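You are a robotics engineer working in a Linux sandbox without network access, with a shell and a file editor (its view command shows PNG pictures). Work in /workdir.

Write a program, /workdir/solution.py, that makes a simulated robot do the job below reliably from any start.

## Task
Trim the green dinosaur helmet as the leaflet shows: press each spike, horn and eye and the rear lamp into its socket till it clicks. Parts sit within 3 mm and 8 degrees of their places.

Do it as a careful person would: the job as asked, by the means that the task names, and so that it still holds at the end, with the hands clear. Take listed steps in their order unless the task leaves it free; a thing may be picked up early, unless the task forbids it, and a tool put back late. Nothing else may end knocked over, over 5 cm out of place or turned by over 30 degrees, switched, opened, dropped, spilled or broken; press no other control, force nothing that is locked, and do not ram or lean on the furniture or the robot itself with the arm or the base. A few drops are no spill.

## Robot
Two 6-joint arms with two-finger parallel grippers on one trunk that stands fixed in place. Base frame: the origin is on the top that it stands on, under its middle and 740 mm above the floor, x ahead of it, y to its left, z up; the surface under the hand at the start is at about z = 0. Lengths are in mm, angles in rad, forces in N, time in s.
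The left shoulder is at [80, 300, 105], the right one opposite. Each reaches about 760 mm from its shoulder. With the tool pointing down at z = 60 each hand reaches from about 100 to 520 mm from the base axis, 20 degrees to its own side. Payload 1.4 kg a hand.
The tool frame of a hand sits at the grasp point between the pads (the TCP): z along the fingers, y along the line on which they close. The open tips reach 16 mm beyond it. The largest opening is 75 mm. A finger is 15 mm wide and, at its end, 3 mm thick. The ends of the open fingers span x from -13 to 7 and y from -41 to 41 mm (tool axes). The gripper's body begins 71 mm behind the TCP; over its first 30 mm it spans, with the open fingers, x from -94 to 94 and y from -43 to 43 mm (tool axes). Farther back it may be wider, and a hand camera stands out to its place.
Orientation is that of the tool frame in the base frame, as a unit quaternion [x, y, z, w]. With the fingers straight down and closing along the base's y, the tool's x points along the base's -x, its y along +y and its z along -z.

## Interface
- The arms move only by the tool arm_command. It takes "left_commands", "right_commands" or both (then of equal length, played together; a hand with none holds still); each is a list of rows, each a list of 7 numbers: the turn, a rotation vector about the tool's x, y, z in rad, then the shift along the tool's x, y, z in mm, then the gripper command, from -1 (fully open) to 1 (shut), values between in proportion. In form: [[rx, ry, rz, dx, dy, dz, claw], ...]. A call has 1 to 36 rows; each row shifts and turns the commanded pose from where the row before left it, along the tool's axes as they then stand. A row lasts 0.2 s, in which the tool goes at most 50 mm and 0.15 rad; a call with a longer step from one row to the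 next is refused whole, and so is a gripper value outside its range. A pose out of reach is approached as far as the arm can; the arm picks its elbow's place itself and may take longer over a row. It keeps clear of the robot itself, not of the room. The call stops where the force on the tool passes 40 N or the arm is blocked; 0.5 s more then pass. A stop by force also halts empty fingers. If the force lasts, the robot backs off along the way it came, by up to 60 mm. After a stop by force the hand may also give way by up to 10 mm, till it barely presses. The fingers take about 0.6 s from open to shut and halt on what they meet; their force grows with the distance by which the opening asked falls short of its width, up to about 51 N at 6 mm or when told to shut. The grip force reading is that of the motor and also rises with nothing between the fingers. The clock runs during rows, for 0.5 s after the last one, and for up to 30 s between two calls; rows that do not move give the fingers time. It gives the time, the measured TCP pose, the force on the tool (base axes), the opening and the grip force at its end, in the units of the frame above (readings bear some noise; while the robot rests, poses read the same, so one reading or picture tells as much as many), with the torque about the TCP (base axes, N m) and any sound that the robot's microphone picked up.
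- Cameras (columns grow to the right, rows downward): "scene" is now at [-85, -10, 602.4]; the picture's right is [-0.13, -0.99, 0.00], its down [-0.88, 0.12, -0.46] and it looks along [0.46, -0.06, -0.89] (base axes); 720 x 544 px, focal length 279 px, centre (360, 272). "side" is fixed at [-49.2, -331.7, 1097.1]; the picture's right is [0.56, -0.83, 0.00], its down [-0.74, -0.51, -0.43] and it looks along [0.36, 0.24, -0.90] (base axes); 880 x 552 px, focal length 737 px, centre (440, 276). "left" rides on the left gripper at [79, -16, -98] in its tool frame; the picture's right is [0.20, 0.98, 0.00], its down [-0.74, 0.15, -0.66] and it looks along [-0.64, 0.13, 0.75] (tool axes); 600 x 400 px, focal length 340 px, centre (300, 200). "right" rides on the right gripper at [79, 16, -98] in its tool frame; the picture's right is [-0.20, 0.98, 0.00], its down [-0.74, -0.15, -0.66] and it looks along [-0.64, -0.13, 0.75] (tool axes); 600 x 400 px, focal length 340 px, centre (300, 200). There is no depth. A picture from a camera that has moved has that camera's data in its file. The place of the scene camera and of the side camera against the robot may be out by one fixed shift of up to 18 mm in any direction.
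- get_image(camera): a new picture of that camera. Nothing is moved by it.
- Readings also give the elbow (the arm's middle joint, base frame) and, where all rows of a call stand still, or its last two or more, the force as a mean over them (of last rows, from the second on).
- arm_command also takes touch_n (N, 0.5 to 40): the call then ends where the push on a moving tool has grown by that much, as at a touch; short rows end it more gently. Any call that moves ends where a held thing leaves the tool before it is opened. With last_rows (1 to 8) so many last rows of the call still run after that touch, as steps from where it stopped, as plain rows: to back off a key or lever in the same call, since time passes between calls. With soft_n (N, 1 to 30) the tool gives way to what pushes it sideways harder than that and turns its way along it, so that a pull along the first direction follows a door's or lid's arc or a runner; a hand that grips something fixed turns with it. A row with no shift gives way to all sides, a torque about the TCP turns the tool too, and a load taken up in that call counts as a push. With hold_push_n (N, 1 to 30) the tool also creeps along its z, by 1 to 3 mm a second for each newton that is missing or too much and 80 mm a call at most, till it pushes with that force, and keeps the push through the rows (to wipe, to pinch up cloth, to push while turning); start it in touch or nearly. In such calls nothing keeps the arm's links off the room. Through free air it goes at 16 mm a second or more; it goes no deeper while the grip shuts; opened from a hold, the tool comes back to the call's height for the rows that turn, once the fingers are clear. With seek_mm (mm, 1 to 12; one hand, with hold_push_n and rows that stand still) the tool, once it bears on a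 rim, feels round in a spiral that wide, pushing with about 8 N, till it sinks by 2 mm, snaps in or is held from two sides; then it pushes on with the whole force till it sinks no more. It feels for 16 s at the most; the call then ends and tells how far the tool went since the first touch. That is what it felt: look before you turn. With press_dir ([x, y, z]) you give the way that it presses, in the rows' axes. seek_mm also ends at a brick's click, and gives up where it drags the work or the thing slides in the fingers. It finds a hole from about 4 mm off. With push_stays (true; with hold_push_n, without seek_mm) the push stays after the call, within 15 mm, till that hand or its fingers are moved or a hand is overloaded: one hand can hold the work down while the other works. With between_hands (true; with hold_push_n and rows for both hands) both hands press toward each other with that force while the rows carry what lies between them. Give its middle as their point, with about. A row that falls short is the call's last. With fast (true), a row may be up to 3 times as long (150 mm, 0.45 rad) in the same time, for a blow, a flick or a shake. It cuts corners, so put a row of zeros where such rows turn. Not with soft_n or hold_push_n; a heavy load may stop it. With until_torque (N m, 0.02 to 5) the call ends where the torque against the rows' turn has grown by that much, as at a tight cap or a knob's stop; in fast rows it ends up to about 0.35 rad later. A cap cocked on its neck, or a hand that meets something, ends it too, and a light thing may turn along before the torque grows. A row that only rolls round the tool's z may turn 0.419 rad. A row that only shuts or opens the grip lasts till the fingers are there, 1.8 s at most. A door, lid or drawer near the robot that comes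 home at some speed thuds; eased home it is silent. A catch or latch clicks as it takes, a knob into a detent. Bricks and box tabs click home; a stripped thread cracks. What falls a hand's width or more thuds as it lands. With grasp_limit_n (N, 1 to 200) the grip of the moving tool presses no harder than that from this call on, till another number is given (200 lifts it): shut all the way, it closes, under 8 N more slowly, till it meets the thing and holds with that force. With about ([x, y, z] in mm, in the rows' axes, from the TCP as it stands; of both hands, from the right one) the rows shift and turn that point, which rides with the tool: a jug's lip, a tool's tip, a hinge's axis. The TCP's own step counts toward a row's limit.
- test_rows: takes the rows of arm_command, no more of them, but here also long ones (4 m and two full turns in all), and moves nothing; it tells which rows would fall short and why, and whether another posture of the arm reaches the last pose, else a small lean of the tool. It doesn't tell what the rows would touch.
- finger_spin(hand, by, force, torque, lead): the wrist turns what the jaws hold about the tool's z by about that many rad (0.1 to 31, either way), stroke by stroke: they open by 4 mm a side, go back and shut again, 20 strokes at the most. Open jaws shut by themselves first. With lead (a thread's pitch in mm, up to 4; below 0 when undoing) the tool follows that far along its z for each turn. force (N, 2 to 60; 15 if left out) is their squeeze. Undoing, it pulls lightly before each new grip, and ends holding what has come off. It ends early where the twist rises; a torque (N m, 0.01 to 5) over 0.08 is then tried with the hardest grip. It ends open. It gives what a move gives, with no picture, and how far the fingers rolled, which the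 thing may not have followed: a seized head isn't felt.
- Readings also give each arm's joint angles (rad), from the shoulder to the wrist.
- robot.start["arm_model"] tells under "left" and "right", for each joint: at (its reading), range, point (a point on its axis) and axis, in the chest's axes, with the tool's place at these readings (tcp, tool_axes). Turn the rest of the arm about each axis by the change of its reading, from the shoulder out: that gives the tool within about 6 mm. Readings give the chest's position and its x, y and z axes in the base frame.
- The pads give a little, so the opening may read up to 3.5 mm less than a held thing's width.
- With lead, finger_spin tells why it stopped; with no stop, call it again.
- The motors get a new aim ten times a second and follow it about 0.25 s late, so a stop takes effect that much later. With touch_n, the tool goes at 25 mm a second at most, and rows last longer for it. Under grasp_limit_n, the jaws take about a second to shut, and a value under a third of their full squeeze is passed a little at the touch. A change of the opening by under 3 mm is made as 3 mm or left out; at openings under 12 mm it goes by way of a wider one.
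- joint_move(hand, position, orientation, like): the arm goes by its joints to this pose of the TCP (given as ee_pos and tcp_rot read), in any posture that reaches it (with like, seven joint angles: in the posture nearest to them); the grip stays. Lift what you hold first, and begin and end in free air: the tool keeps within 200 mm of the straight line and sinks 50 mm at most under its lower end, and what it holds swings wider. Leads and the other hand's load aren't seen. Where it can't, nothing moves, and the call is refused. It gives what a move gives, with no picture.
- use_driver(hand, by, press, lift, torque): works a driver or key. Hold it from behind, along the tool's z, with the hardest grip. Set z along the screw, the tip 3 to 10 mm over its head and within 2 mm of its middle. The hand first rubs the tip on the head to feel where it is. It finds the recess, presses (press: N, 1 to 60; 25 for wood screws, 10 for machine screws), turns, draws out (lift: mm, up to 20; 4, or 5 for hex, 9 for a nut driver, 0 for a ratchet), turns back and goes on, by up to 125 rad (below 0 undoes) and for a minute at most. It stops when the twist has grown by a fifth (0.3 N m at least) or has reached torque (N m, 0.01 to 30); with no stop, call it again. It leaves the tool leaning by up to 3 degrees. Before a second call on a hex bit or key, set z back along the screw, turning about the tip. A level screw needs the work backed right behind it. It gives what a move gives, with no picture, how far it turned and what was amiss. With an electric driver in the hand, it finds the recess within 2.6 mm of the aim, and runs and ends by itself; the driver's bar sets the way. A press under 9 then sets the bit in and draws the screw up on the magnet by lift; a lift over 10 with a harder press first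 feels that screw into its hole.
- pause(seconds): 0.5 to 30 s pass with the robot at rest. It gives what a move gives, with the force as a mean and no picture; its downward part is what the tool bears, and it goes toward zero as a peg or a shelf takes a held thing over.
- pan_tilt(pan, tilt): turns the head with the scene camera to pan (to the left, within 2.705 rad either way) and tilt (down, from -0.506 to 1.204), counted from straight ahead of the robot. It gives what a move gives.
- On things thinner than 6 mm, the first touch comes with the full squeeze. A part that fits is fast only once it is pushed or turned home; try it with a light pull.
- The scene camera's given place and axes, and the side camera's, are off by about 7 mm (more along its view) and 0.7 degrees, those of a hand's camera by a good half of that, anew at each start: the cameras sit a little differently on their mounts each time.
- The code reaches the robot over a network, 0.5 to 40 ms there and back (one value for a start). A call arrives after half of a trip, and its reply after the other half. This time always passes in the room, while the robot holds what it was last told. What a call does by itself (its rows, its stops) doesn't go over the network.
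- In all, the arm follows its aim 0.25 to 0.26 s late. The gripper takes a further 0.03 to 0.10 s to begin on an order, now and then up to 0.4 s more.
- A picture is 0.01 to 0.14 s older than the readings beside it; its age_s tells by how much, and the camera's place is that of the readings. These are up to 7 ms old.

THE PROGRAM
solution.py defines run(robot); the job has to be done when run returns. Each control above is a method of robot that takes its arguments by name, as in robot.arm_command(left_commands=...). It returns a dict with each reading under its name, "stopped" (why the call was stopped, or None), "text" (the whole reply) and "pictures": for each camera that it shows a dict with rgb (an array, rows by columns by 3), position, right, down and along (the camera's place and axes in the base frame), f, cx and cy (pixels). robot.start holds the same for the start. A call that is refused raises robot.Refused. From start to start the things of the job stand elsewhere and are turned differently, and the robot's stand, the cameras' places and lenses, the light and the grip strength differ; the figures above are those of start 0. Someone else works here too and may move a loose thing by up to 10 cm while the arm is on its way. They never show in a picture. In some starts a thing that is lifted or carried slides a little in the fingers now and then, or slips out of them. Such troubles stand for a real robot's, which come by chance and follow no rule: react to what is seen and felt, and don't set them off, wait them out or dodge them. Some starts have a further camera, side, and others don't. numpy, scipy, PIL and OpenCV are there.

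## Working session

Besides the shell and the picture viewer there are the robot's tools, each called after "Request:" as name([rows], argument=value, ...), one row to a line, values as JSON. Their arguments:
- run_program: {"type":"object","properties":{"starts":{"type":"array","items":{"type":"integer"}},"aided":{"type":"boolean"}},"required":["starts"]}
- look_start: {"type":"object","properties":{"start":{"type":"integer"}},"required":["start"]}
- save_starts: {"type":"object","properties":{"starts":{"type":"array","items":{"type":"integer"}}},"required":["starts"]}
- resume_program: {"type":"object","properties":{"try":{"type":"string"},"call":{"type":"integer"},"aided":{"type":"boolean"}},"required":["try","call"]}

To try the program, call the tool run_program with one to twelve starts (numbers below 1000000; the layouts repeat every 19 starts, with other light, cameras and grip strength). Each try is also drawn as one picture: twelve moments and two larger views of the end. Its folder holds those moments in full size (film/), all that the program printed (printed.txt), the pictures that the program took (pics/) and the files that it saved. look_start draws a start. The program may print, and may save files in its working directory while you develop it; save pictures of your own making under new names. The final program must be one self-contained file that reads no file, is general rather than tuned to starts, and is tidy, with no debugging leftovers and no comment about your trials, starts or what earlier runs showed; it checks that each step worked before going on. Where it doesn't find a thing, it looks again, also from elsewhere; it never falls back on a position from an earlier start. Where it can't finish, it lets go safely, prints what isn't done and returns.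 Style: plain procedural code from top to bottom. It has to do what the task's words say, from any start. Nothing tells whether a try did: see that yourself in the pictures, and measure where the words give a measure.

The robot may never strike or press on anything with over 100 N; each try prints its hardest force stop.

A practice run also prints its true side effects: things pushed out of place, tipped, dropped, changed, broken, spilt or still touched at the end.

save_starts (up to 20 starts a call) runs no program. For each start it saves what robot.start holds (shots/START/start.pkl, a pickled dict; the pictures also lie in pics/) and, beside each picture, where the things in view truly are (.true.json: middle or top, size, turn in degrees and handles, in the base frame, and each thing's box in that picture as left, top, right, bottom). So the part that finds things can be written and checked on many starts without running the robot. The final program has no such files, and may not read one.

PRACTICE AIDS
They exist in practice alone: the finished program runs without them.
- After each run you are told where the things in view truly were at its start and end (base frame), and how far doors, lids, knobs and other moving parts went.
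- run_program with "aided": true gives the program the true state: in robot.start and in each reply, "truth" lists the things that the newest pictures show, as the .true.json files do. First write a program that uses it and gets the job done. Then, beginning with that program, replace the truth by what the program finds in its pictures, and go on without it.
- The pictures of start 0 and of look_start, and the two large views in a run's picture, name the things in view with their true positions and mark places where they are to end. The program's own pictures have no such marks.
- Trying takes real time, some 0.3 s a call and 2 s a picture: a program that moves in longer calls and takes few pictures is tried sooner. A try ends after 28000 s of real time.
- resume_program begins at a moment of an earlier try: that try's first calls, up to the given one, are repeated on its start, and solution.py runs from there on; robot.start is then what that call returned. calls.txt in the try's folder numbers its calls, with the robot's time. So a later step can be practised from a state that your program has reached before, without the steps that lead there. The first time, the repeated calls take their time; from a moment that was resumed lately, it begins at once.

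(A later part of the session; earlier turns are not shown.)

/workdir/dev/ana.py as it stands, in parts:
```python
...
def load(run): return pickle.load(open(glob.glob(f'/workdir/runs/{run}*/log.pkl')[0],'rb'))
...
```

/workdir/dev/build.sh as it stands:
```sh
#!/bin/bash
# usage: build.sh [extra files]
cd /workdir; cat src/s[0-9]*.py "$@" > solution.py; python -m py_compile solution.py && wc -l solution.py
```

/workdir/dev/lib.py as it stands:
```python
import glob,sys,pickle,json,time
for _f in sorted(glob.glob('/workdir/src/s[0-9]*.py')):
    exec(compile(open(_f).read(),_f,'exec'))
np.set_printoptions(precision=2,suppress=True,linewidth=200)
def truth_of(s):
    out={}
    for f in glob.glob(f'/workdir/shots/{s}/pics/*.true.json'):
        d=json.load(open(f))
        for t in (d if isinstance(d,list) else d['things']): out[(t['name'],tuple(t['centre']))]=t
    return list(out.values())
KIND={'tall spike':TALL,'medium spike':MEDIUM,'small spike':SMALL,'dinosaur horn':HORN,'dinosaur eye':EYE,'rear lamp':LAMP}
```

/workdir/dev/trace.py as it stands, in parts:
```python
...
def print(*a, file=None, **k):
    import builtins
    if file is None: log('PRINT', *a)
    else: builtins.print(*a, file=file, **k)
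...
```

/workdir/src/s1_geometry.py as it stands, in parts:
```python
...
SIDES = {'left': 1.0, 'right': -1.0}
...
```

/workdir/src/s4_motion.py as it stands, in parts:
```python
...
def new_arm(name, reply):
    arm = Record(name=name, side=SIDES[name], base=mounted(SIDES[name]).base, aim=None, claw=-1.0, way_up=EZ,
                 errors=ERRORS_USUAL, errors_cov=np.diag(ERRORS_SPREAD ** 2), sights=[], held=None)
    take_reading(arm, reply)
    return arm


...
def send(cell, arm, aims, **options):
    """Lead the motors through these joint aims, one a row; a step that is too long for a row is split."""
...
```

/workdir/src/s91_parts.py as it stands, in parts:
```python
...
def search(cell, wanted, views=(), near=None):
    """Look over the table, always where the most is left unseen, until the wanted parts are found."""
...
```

View /workdir/v/a.png

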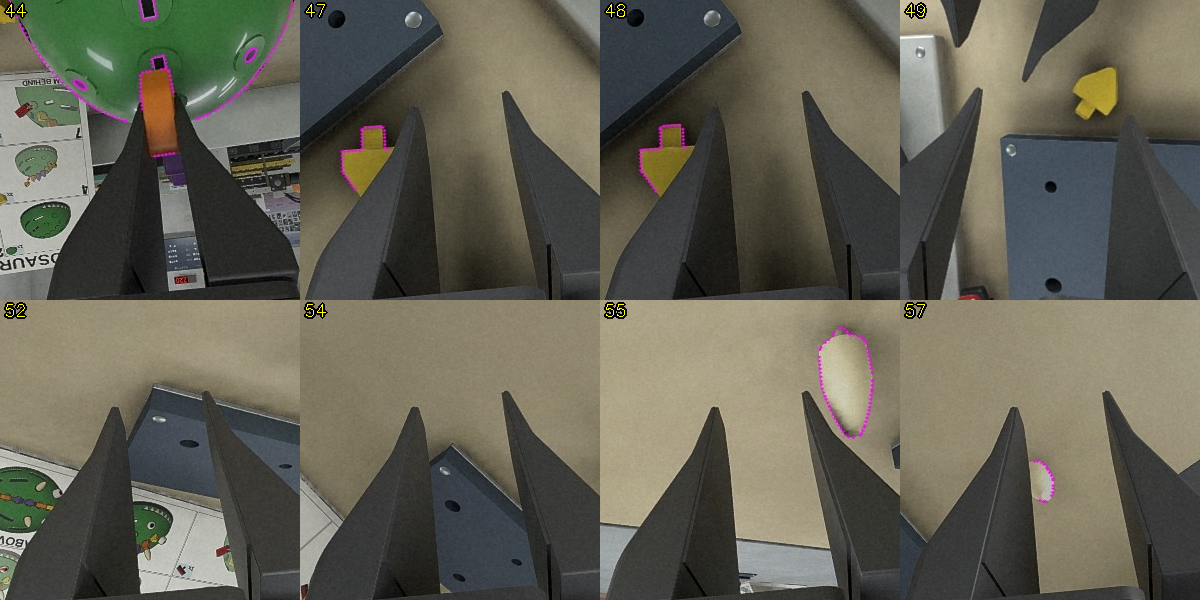

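```bash
cd /workdir; cat > dev/l2.py <<'EOF'
from lib import *
np.set_printoptions(precision=1,floatmode='fixed')
S=pickle.load(open(f'/workdir/runs/{sys.argv[1].replace("_","_start")}/sends.pkl','rb'))
for r in S:
    if int(sys.argv[2])<=r[0]<=int(sys.argv[3]): print(r[0],r[1][0],r[2][:6],len(r[6]),'q',np.degrees(r[7]),'lag',np.degrees(r[6][-1]-r[7]),r[8])
EOF
python dev/l2.py 011_3 203 232; sed -n '222,229p' runs/011_start3/calls.txt | cut -c1-300
```

```text
204 r glide 1 q [ 54.8 -30.2 120.2  61.4 119.8  45.2] lag [-0.2  0.6  0.4 -0.8  0.6  0.5] [0.6, 0.0, 0.7]
205 r glide 3 q [ 54.0 -30.2 121.6  59.3 119.4  43.8] lag [-0.6  0.6  1.0 -1.4 -0.4 -0.1] [-4.3, 0.9, 6.1]
206 r push 3 q [ 53.2 -30.8 122.6  58.4 118.4  43.0] lag [-0.9  2.3  2.5 -2.0  0.5 -0.0] [-8.8, -0.4, 15.5]
207 r push 3 q [ 53.1 -31.0 122.8  58.2 118.1  42.8] lag [-1.0  3.3  3.3 -1.8  0.9  0.2] [-11.7, 0.3, 18.5]
208 r push 3 q [ 53.0 -31.1 123.0  58.1 117.9  42.7] lag [-1.1  3.9  3.9 -1.7  1.2  0.2] [-12.9, -2.9, 21.3]
209 r push 3 q [ 53.0 -31.1 123.3  58.2 117.8  42.8] lag [-1.3  4.4  4.2 -1.7  1.4  0.1] [-13.0, -1.4, 25.2]
210 r push 3 q [ 52.7 -31.2 123.5  58.1 117.5  42.5] lag [-1.2  5.0  4.7 -1.6  1.8  0.4] [-17.8, -0.7, 28.8]
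211 r push 3 q [ 52.8 -31.2 123.5  58.1 117.4  42.7] lag [-1.4  5.5  5.4 -1.5  2.0  0.2] [-15.8, -2.0, 30.8]
212 r push 3 q [ 53.1 -31.4 122.7  58.2 118.2  42.7] lag [-0.4  1.9  1.1 -1.8  0.5  0.2] [-3.8, -0.1, 6.6]
213 r let_go 1 q [ 53.2 -31.6 122.5  58.3 118.3  42.7] lag [-0.6  2.1  1.3 -2.0  0.4  0.2] [0.4, 0.3, 1.7]
214 r glide 4 q [ 56.2 -31.1 117.9  64.9 119.7  46.0] lag [ 0.3  0.6 -1.1  0.5  0.3  0.4] [0.3, -1.0, -1.4]
215 r travel 24 q [ 62.3 -14.9 122.3  81.2  89.0 -43.2] lag [-0.2 -0.0  0.1 -0.5  0.2 -0.1] [0.7, 0.6, 0.7]
217 r travel 12 q [ 91.1  15.0 121.4  82.3  96.0 -66.3] lag [ 0.1  1.3  1.0 -2.0  0.5 -0.7] [-0.2, -1.3, 0.9]
220 r travel 37 q [ 90.5  10.6 116.6  86.7  97.2 -65.9] lag [-124.8  -31.0  -30.0  -34.3   -7.6   63.4] [-1.0, -1.1, -0.9]
221 l travel 16 q [ 24.9  -7.3 122.7  59.9  63.0  63.3] lag [ 0.5  0.3  0.1  0.6 -0.6  0.6] [-0.3, 0.1, 0.4]
224 r travel 37 q [ 11.6  -5.3  61.9  59.8 121.8 -11.9] lag [-46.0 -15.1  24.7  -7.4 -32.2   9.5] [0.4, -0.4, -0.2]
225 l travel 8 q [ 47.0  11.9  96.2  80.4  86.3 104.5] lag [ 0.3  0.6 -0.9  0.6  0.3  0.6] [-0.9, 1.2, -0.2]
227 l travel 16 q [-34.7 -20.3  88.9  54.9  90.4  -1.4] lag [-0.1  0.1 -1.0 -0.1  0.3 -0.5] [0.4, -0.5, -0.9]
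228 r travel 24 q [ 91.7  43.4  85.8  73.1 126.0 -53.7] lag [ -4.8   7.1 -20.6   7.4  -7.0  -2.4] [8.4, 2.4, 15.4]
230 r glide 12 q [ 91.9  43.4  85.9  73.2 126.1 -53.5] lag [ -4.8   8.5 -20.4   5.8  -8.3  -2.4] [8.1, 2.3, 13.8]
232 r glide 12 q [ 92.0  43.4  85.9  73.2 126.1 -53.5] lag [ -4.8   8.6 -18.6   3.5  -8.3  -2.8] [8.3, 2.4, 13.4]
222 386.1 s get_image
223 386.9 s arm_command
224 393.8 s arm_command
225 396.0 s arm_command
226 396.1 s get_image
227 404.7 s arm_command
228 411.4 s arm_command
229 411.5 s get_image
```

```bash
cd /workdir; sed -n '215,222p' runs/011_start3/calls.txt; python - <<'EOF'
import pickle,numpy as np
np.set_printoptions(precision=0,suppress=True,linewidth=200)
S=pickle.load(open('/workdir/runs/011_start3/sends.pkl','rb'))
r=[r for r in S if r[0]==220][0];print(np.degrees(r[6][::4]))
open('/workdir/dev/e12.py','w').write(f'''
def run(robot):
    cell = Record(robot=robot, arms=[new_arm(n, robot.start) for n in SIDES], clicked=False)
    arm = cell.arms[1]; arm.aim = np.array({r[5].tolist()}); arm.claw = -0.6
    global note
    old = note
    def note(cell, reply):
        print(reply['stopped'], [l for l in reply['text'].split('\\n') if not l.startswith(('left_', 'right_', 'chest', 'head'))], reply['right_joint angles']); return old(cell, reply)
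    send(cell, arm, np.array({r[6].tolist()}))
''')
EOF
dev/build.sh dev/e12.py
```

```text
215 368.6 s arm_command
216 368.7 s get_image
217 371.7 s arm_command
218 371.7 s get_image
219 381.4 s arm_command
220 382.2 s arm_command
221 386.0 s arm_command
222 386.1 s get_image
[[ 91.  13. 119.  86.  97. -67.]
 [ 86.   7. 112.  84.  95. -64.]
 [ 74.   1. 107.  77.  95. -57.]
 [ 63.  -4. 102.  72.  94. -52.]
 [ 51. -10.  97.  65.  94. -46.]
 [ 38. -16.  91.  58.  93. -39.]
 [ 22. -20.  87.  52.  92. -31.]
 [  2. -20.  87.  52.  91. -21.]
 [-19. -20.  87.  52.  90. -10.]
 [-34. -20.  87.  52.  90.  -2.]]
1788 solution.py
```

Request:
resume_program(try="011_start3", call=218)

```text
start 3: the program ran to its end; ended at 374 s after 2 calls; force stops 0; side effects: dino spike5 on the floor; picture: runs/012_start3/film.png
truly, at the start (base frame, mm): small spike middle [221.0, 59.0, 6.0], turned -177.0 degrees; medium spike middle [150.0, -227.0, 6.0], turned 62.0 degrees; tall spike middle [358.0, 30.0, 33.0], turned -90.0 degrees; tall spike middle [283.0, -510.0, 33.0], turned -90.0 degrees; medium spike middle [179.0, 13.0, 6.0], turned 81.0 degrees; small spike middle [365.0, -313.0, 6.0], turned -168.0 degrees; dinosaur horn middle [536.0, 80.0, 25.0], turned 178.0 degrees; dinosaur horn middle [161.0, -473.0, 25.0], turned 123.0 degrees; dinosaur eye middle [90.0, -53.0, 16.0], turned 40.0 degrees; dinosaur eye middle [282.0, -315.0, 16.0], turned -45.0 degrees; rear lamp middle [394.0, -32.0, 15.0], turned -162.0 degrees; dinosaur helmet middle [320.0, -170.0, 78.0], turned -90.0 degrees; leaflet middle [553.0, -517.0, 133.0], turned -105.0 degrees
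truly, at the end (base frame, mm): small spike middle [221.0, 59.0, 6.0], turned -177.0 degrees; medium spike middle [150.0, -227.0, 6.0], turned 62.0 degrees; tall spike middle [327.0, -170.0, 157.0], turned -90.0 degrees; tall spike middle [291.0, -170.0, 154.0], turned -89.0 degrees; medium spike middle [-937.0, -199.0, -727.0], turned -89.0 degrees; small spike middle [365.0, -313.0, 6.0], turned -168.0 degrees; dinosaur horn middle [536.0, 80.0, 25.0], turned 178.0 degrees; dinosaur horn middle [161.0, -473.0, 25.0], turned 123.0 degrees; dinosaur eye middle [90.0, -53.0, 16.0], turned 40.0 degrees; dinosaur eye middle [282.0, -315.0, 16.0], turned -45.0 degrees; rear lamp middle [394.0, -32.0, 15.0], turned -162.0 degrees; dinosaur helmet middle [321.0, -170.0, 78.0], turned -90.0 degrees
None ['time: 372.9', 'right hand out of reach, approached as far as the arm can: row 3 (row 3: joint 4 at its end (1 is at the shoulder); short by 16.0 mm and 0.052 rad)', "right joints allow a turn about the tool's z of: [2.443, 0.0]"] [1.585, 0.185, 0.0, 2.042, 1.52, 1.682, -1.159]
None ['time: 373.7', "right joints allow a turn about the tool's z of: [2.793, -0.349]"] [1.583, 0.185, 0.0, 2.032, 1.513, 1.693, -1.15]
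```

```bash
cd /workdir; python - <<'EOF'
import pickle,numpy as np
for s in (0,2):
    S=pickle.load(open(f'/workdir/runs/011_start{s}/sends.pkl','rb'))
    print(s,[(r[0],r[1][0]) for r in S if abs(r[6][-1]-r[7]).max()>.12 and r[2]!='push'][:12])
EOF
grep -E "PICK|DELIV|SETB|CLICK|thud|STOP" runs/011_start0/trace.txt | cut -c1-100 | uniq -f2 | awk '{$1="";print}' | sed 's/\[.*//' | head -90 | paste - - | cut -c1-200
```

```text
0 []
2 []
 #54 SETBACK a place is out of sight of both hands	 #66 PICK tall spike right w12 p20 c0.0 ->S 0.1 
 #74 DELIVER tall spike right w12 p20 c0.0 ->S 0.4 	 #107 SETBACK the peg did not find its hole
 #107 DELIVER tall spike right w12 p20 c0.0 ->S 1.1 	 #140 SETBACK the peg did not find its hole
 #140 DELIVER tall spike right w12 p20 c0.0 ->S 0.7 	 #173 SETBACK the peg did not find its hole
 #173 DELIVER tall spike right w12 p20 c0.0 ->S 3.0 	 #208 CLICK
 #215 PICK tall spike right w12 p40 c0.1 ->S 0.4 	 #224 DELIVER tall spike right w12 p40 c0.1 ->S 1.2 
 #257 SETBACK the peg did not find its hole	 #257 DELIVER tall spike right w12 p40 c0.1 ->S 1.5 
 #290 SETBACK the peg did not find its hole	 #290 DELIVER tall spike right w12 p40 c0.1 ->S 1.3 
 #323 SETBACK the peg did not find its hole	 #328 PICK medium spike left w27 p-45 c2.0 ->H 5.2 
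 #334 SETBACK the left hand does not hold the medium spike squarely	 #340 PICK medium spike left w27 p270 c1.2 ->T 10.3 
 #348 DELIVER medium spike left w27 p270 c1.2 ->T 9.8 	 #358 PICK medium spike right w27 p-45 c2.0 ->H 6.0 
 #360 HEARD 	 #367 DELIVER medium spike right w27 p-45 c2.0 ->H 5.2 
 #376 PICK medium spike right w12 p40 c0.1 ->S 0.4 	 #384 DELIVER medium spike right w12 p40 c0.1 ->S 0.9 
 #417 SETBACK the peg did not find its hole	 #417 DELIVER medium spike right w12 p40 c0.1 ->S 0.9 
 #450 SETBACK the peg did not find its hole	 #450 DELIVER medium spike right w12 p40 c0.1 ->S 2.6 
 #483 SETBACK the peg did not find its hole	 #483 DELIVER medium spike right w12 p40 c0.1 ->S 1.5 
 #516 SETBACK the peg did not find its hole	 #516 DELIVER medium spike right w12 p40 c0.1 ->S 3.1 
 #549 SETBACK the peg did not find its hole	 #553 PICK small spike right w27 p80 c1.9 ->T 11.1 
 #561 DELIVER small spike right w27 p80 c1.9 ->T 10.2 	 #571 PICK small spike right w27 p55 c2.2 ->H 5.4 
 #579 DELIVER small spike right w27 p55 c2.2 ->H 5.7 	 #612 SETBACK the peg did not find its hole
 #612 DELIVER small spike right w27 p55 c2.2 ->H 5.9 	 #621 PICK small spike right w12 p5 c0.1 ->S 0.5 
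 #629 DELIVER small spike right w12 p5 c0.1 ->S 1.2 	 #642 NOCLICK
 #643 HEARD 	 #649 PICK small spike left w27 p55 c2.2 ->H 6.2 
 #657 DELIVER small spike left w27 p55 c2.2 ->H 6.5 	 #690 SETBACK the peg did not find its hole
 #690 DELIVER small spike left w27 p55 c2.2 ->H 6.8 	 #702 PICK small spike right w12 p50 c0.1 ->S 1.8 
 #711 DELIVER small spike right w12 p50 c0.1 ->S 2.3 	 #744 SETBACK the peg did not find its hole
 #744 DELIVER small spike right w12 p50 c0.1 ->S 3.2 	 #756 CLICK
 #763 PICK horn left w19 p0 c0.0 ->S 0.3 	 #771 DELIVER horn left w19 p0 c0.0 ->S 0.3 
 #804 SETBACK the peg did not find its hole	 #804 DELIVER horn left w19 p0 c0.0 ->S 0.9 
 #830 CLICK	 #837 PICK horn right w19 p100 c0.4 ->T 6.0 
 #843 SETBACK the right hand does not hold the horn squarely	 #849 PICK horn right w19 p100 c0.4 ->T 6.3 
 #857 DELIVER horn right w19 p100 c0.4 ->T 6.8 	 #867 PICK horn left w19 p85 c0.0 ->S 1.4 
 #877 DELIVER horn left w19 p85 c0.0 ->S 2.9 	 #879 SETBACK the place for the part is not seen clearly
 #879 DELIVER horn left w19 p85 c0.0 ->S 2.1 	 #881 SETBACK the place for the part is not seen clearly
 #881 DELIVER horn left w19 p85 c0.0 ->S 3.3 	 #883 SETBACK the place for the part is not seen clearly
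 #883 DELIVER horn left w19 p85 c0.0 ->S 5.3 	 #885 SETBACK the place for the part is not seen clearly
 #890 PICK eye right w27 p0 c0.0 ->S 0.4 	 #898 DELIVER eye right w27 p0 c0.0 ->S 0.7 
 #910 CLICK	 #914 HEARD 
 #917 PICK eye left w27 p0 c0.0 ->S 0.5 	 #925 DELIVER eye left w27 p0 c0.0 ->S 0.4 
 #938 CLICK	 #944 PICK lamp left w22 p50 c0.9 ->T 7.4 
 #948 SETBACK the lamp is not where it was	 #952 PICK lamp left w22 p75 c1.5 ->S 4.5 
 #960 DELIVER lamp left w22 p75 c1.5 ->S 4.4 	 #962 SETBACK the place for the part is not seen clearly
 #962 DELIVER lamp left w22 p75 c1.5 ->S 5.5 	 #964 SETBACK the place for the part is not seen clearly
 #964 DELIVER lamp left w22 p75 c1.5 ->S 6.5 	 #966 SETBACK the place for the part is not seen clearly
 #966 DELIVER lamp left w22 p75 c1.5 ->S 4.3 	 #968 SETBACK the place for the part is not seen clearly
```

```bash
cd /workdir; python - <<'EOF'
import re
for s in (0,2):
    out=[]
    for l in open(f'/workdir/runs/011_start{s}/trace.txt'):
        if 'DELIVER' in l: out.append('\n'+' '.join(l.split()[1:9])[:52]+':')
        m=re.search(r'-7.5\] -> \[(.*)\]',l)
        if m: out.append('('+','.join(m.group(1).split())+')')
        if ' held ' in l and out: last=l
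        if 'CLICK' in l: out.append(l.split()[-1])
    t=''.join(out).split('\n');print('\n'.join(x[:215] for x in t if '(' in x)[:2600 if s==0 else 1800])
EOF
grep -E " held" runs/011_start0/trace.txt | sed -n '1,3p;10,12p' | cut -c1-150; grep -E "#(878|879|961|962) " runs/011_start0/trace.txt | cut -c1-150
```

```text
#74 DELIVER tall spike right w12 p20 c0.0:(-2.0,-0.7,-3.2)(-2.2,0.4,-3.2)(-0.9,1.9,-3.2)(-1.7,0.8,-3.5)(-1.6,0.4,-3.6)(0.1,1.4,-3.3)(-1.1,1.1,-3.5)(-0.9,-0.1,-3.2)(-1.7,1.0,-3.6)
#107 DELIVER tall spike right w12 p20 c0.0:(-0.6,1.7,-3.3)(-1.1,0.7,-2.9)(-1.0,1.4,-3.1)(-1.1,1.5,-3.4)(-1.5,0.3,-3.3)(-1.7,1.0,-3.3)(-1.9,1.3,-3.5)(-0.7,0.2,-3.4)(-1.3,0.7,-3.1)
#140 DELIVER tall spike right w12 p20 c0.0:(-1.5,1.2,-3.4)(-0.2,-0.2,-3.3)(0.2,1.7,-3.0)(-0.6,-1.0,-3.4)(0.2,1.2,-3.3)(0.7,-0.2,-3.2)(0.2,0.2,-3.3)(0.6,0.3,-3.3)(0.2,-1.8,-3.6)
#173 DELIVER tall spike right w12 p20 c0.0:(-1.1,-0.0,-3.6)(-1.8,0.5,-3.8)(-1.1,1.5,-3.5)(0.2,-0.6,-3.6)(-0.3,1.0,-3.5)(-0.5,0.3,-3.6)(0.7,0.7,-3.5)(-0.3,-0.9,-3.5)(2.5,-0.7,-7.4)CLICK
#224 DELIVER tall spike right w12 p40 c0.1:(0.5,2.2,-2.7)(0.8,0.6,-2.7)(-1.5,0.8,-2.9)(-1.0,1.1,-2.8)(-1.3,0.8,-3.2)(-0.6,1.0,-2.9)(-0.7,-0.5,-2.8)(-0.5,-0.1,-2.7)(0.5,0.9,-2.9)
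#257 DELIVER tall spike right w12 p40 c0.1:(-1.8,1.5,-2.4)(-0.7,1.8,-2.3)(0.8,2.2,-2.3)(0.4,1.6,-2.1)(0.4,1.5,-2.3)(-0.5,1.1,-2.3)(0.4,1.9,-2.5)(0.9,1.8,-2.3)(0.3,2.1,-2.2)
#290 DELIVER tall spike right w12 p40 c0.1:(-0.8,1.6,-3.1)(0.5,2.5,-3.0)(0.2,2.4,-2.9)(-1.0,2.1,-3.0)(-1.4,2.0,-2.9)(-0.5,1.9,-2.9)(0.1,2.8,-3.0)(0.9,2.2,-3.3)(0.2,2.4,-3.0)
#367 DELIVER medium spike right w27 p-45 c2.0:(1.4,-1.3,-6.9)
#384 DELIVER medium spike right w12 p40 c0.1:(1.2,-1.2,-3.3)(-0.8,2.5,-3.4)(0.3,1.1,-3.2)(-0.4,1.0,-3.2)(-0.9,1.4,-3.3)(-0.7,0.7,-3.2)(-0.1,0.4,-3.1)(-0.2,1.0,-3.2)(0.2,0.0,-3.4)
#417 DELIVER medium spike right w12 p40 c0.1:(-0.1,3.1,-3.2)(0.2,3.1,-3.1)(0.9,2.6,-3.1)(0.7,2.8,-3.1)(0.6,3.0,-3.3)(0.8,1.3,-3.1)(-0.6,2.5,-3.3)(0.1,1.4,-3.3)(0.2,2.6,-3.3)
#450 DELIVER medium spike right w12 p40 c0.1:(-0.3,2.9,-3.4)(-0.1,3.2,-3.5)(-0.1,2.9,-3.5)(-0.1,2.7,-3.4)(0.9,2.3,-3.4)(-0.1,2.0,-3.4)(-0.0,2.5,-3.5)(-0.1,2.6,-3.3)(0.4,2.1,-3.0)
#483 DELIVER medium spike right w12 p40 c0.1:(-0.2,2.1,-3.3)(-0.6,1.9,-3.6)(0.1,1.2,-3.2)(-0.0,0.9,-3.3)(0.2,1.0,-3.3)(-0.3,1.1,-3.4)(-0.2,1.4,-3.2)(-0.7,1.0,-3.5)(0.3,0.5,-3.3)
#516 DELIVER medium spike right w12 p40 c0.1:(1.6,-0.2,-3.3)(-0.7,3.2,-3.2)(0.0,2.3,-3.3)(-0.6,2.5,-3.2)(-0.6,1.6,-2.9)(-0.3,2.1,-3.5)(-0.2,2.0,-3.0)(0.8,2.0,-3.1)(-0.9,1.2,-3.4)
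#579 DELIVER small spike right w27 p55 c2.2:(-1.6,6.1,0.2)(-2.3,6.5,0.2)(-3.1,6.5,0.2)(-2.3,5.5,0.2)(-2.0,6.4,0.3)(-2.2,6.6,0.1)(-2.5,7.1,0.3)(-1.7,6.5,0.4)(-2.5,7.0,0.2)
#612 DELIVER small spike right w27 p55 c2.2:(-2.0,-1.0,-7.6)
#629 DELIVER small spike right w12 p5 c0.1:(0.4,3.5,-5.6)NOCLICK
#657 DELIVER small spike left w27 p55 c2.2:(1.7,4.7,0.3)(1.2,4.3,0.3)(0.9,4.0,0.5)(0.9,4.9,0.4)(1.9,5.2,0.4
#61 DELIVER tall spike right w12 p20 c0.0:(-0.3,0.9,-3.6)(-0.5,0.6,-3.7)(2.7,-1.3,-8.0)CLICK
#91 DELIVER tall spike right w12 p20 c0.0:(1.3,0.1,-2.9)(-0.6,-0.0,-3.5)(-0.2,-1.8,-3.5)(-0.3,-0.5,-3.5)(-0.1,0.4,-3.5)(-1.0,0.5,-3.7)(1.1,2.1,-3.5)(1.3,-0.3,-3.9)(-1.7,0.7,-3.3)
#124 DELIVER tall spike right w12 p20 c0.0:(-0.1,0.3,-3.6)(-0.3,-0.6,-3.2)(2.3,0.4,-5.2)CLICK
#156 DELIVER medium spike right w27 p-45 c2.0:(-0.2,1.7,-8.4)
#174 DELIVER medium spike right w12 p35 c0.1:(-0.1,-0.2,-3.2)(1.6,0.5,-3.2)(-1.2,-0.5,-3.0)(0.3,0.7,-3.1)(0.4,-1.4,-2.8)(-0.1,-0.2,-3.0)(-0.8,0.7,-3.0)(1.8,2.3,-3.2)(-1.1,1.3,-3.2)
#207 DELIVER medium spike right w12 p35 c0.1:(0.7,0.0,-3.4)(-0.1,0.0,-3.4)(-1.0,-0.4,-3.2)(1.9,1.3,-3.6)(0.7,-0.9,-3.5)(0.3,0.7,-3.4)(-1.1,-0.0,-3.5)(0.6,1.5,-3.7)(-0.4,-2.7,-3.3)
#240 DELIVER medium spike right w12 p35 c0.1:(0.1,-0.8,-3.0)(0.6,-0.9,-2.6)(0.0,-0.5,-3.1)(1.1,0.7,-3.0)(1.5,1.0,-3.0)(-1.2,1.1,-3.0)(-0.8,0.7,-3.1)(-2.4,-0.2,-3.2)(-0.9,-2.2,-2.8)
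#273 DELIVER medium spike right w12 p35 c0.1:(0.0,-0.2,-2.8)(0.1,0.2,-3.1)(-1.4,0.2,-3.0)(1.8,0.3,-3.3)(-0.3,-2.1,-2.6)(1.3,0.1,-3.0)(-0.6,1.0,-3.0)(1.1,1.5,-3.2)(-2.4,-1.0,-3.0)
#306 DELIVER medium spike right w12 p35 c0.1:(-0.3,-1.5,-3.8)(1.7,-0.5,-4.1)(2.3,0.4,-3.8)(0.1,-0.7,-3.8)(0.8,0.1,-3.8)(1.1,-0.0,-3.8)(-0.8,0.1,-3.9)(0.5,0.4,-3.7)(0.8,1.0,-3.9)
#339 DELIVER medium spike right w12 p35 c0.1:(0.5,-1.2,-3.2)(1.2,-0.2,-3.4)(-0.4,-1.2,-3.2)(0.9,1.0,-3.5)(-0.9,1.1,-3.4)(-2.1,0.5,-3.1)(1.2,2.1,-3.1)(-0.4,-1.1,-3.4)(2.7,0.0,-3.5)
#385 DELIVER small spike left w27 p55 c2.2:(-1.1,0.9,-9.3)
#454 DELIVER eye left w27 p0 c0.0 ->S:(0.1,0.7,-4.2)NOCLICK
  214 #74  held 0.69/37 w11.2 change [ 0.4 -0.2  0.0][ 1.1 -0.3 -1.2] vs plan [ 0.4 -0.8  0.0][-3.2 -0.3 -4.0] ov37
  217 #76  held 0.73/36 w11.2 change [-0.4 -0.5  0.0][-0.5 -0.0  0.5] vs plan [-0.0 -1.3  0.0][-3.7 -0.4 -3.5] ov38
  218 #78  held 0.67/37 w11.2 change [-0.3  0.6  0.1][0.1 0.1 0.1] vs plan [-0.3 -0.7  0.2][-3.5 -0.3 -3.4] ov39
  381 #224  held 0.62/47 w11.2 change [ 0.0 -2.8  0.3][-0.9 -0.3  0.2] vs plan [ 0.0 -2.6  0.3][-2.2 -0.3  1.6] ov49
  384 #226  held 0.65/40 w11.2 change [-0.3 -0.2 -0.1][-0.1  0.1  0.0] vs plan [-0.3 -2.8  0.2][-2.3 -0.2  1.6] ov50
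  385 #228  held 0.65/26 w11.2 change [ 0.1  0.5 -0.2][ 0.1 -0.1 -0.0] vs plan [-0.1 -2.3 -0.0][-2.2 -0.3  1.5] ov51
 1310 #879  anchor green 0.19/47 hand [0.0 0.0 0.0][0.0 0.0 0.0] thing  ov137
 1310 #879 SETBACK the place for the part is not seen clearly
 1310 #879 PRINT Trying again: the place for the part is not seen clearly
 1310 #879 DELIVER horn left w19 p85 c0.0 ->S 2.1 [ 332.7 -165.2  123.2]
 1445 #962  anchor green 0.38/158 hand [0.0 0.0 0.0][0.0 0.0 0.0] thing  ov160
 1445 #962 SETBACK the place for the part is not seen clearly
 1445 #962 PRINT Trying again: the place for the part is not seen clearly
 1445 #962 DELIVER lamp left w22 p75 c1.5 ->S 5.5 [ 460.5 -117.3  101.0]
```

```bash
cd /workdir; ls; ls src dev runs 2>/dev/null; wc -l src/*.py; cat dev/build.sh
```

```text
__pycache__
dev
pics
runs
shots
solution.py
src
src_v1
start0
v
dev:
ana.py
ba1.py
ba2.pkl
ba2.py
ba3.pkl
ba3.py
build.sh
c1.py
c2.py
c3.pkl
c3.py
c4.py
c5.py
col.py
col2.py
d1.py
d2.py
d3.py
d4.py
e10.py
e11.py
e12.py
ed.py
exp1.py
exp2.py
exp3.py
exp4.py
exp5.py
exp6.py
f1.py
f2.py
f3.py
f4.py
f5.py
fing.py
geo1.py
kin.py
l1.py
l2.py
lib.py
m1.py
ov.py
p1.py
p2.py
p3.py
p4.py
plan1.py
plan2.py
plan3.py
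r1.py
replay.py
s1.py
s2.py
shapefit.py
spy.py
t1.py
t2.py
t3.py
trace.py
unw.py
vis.py
xmove.py
xutil.py

runs:
002_start17
003_start0
004_start0
005_start0
006_start0
007_start0
008_start0
009_start16
009_start3
009_start8
010_start1
010_start11
010_start13
010_start16
010_start18
010_start5
011_start0
011_start2
011_start3
012_start3

src:
s1_geometry.py
s2_shapes.py
s3_room.py
s4_motion.py
s5_plan.py
s6_views.py
s7_match.py
s8_calibrate.py
s90_fixtures.py
s91_parts.py
s92_handle.py
s93_job.py
  164 src/s1_geometry.py
  169 src/s2_shapes.py
  102 src/s3_room.py
  240 src/s4_motion.py
  158 src/s5_plan.py
  101 src/s6_views.py
  140 src/s7_match.py
   57 src/s8_calibrate.py
  198 src/s90_fixtures.py
  204 src/s91_parts.py
  167 src/s92_handle.py
   79 src/s93_job.py
 1779 total
#!/bin/bash
# usage: build.sh [extra files]
cd /workdir; cat src/s[0-9]*.py "$@" > solution.py; python -m py_compile solution.py && wc -l solution.py
```

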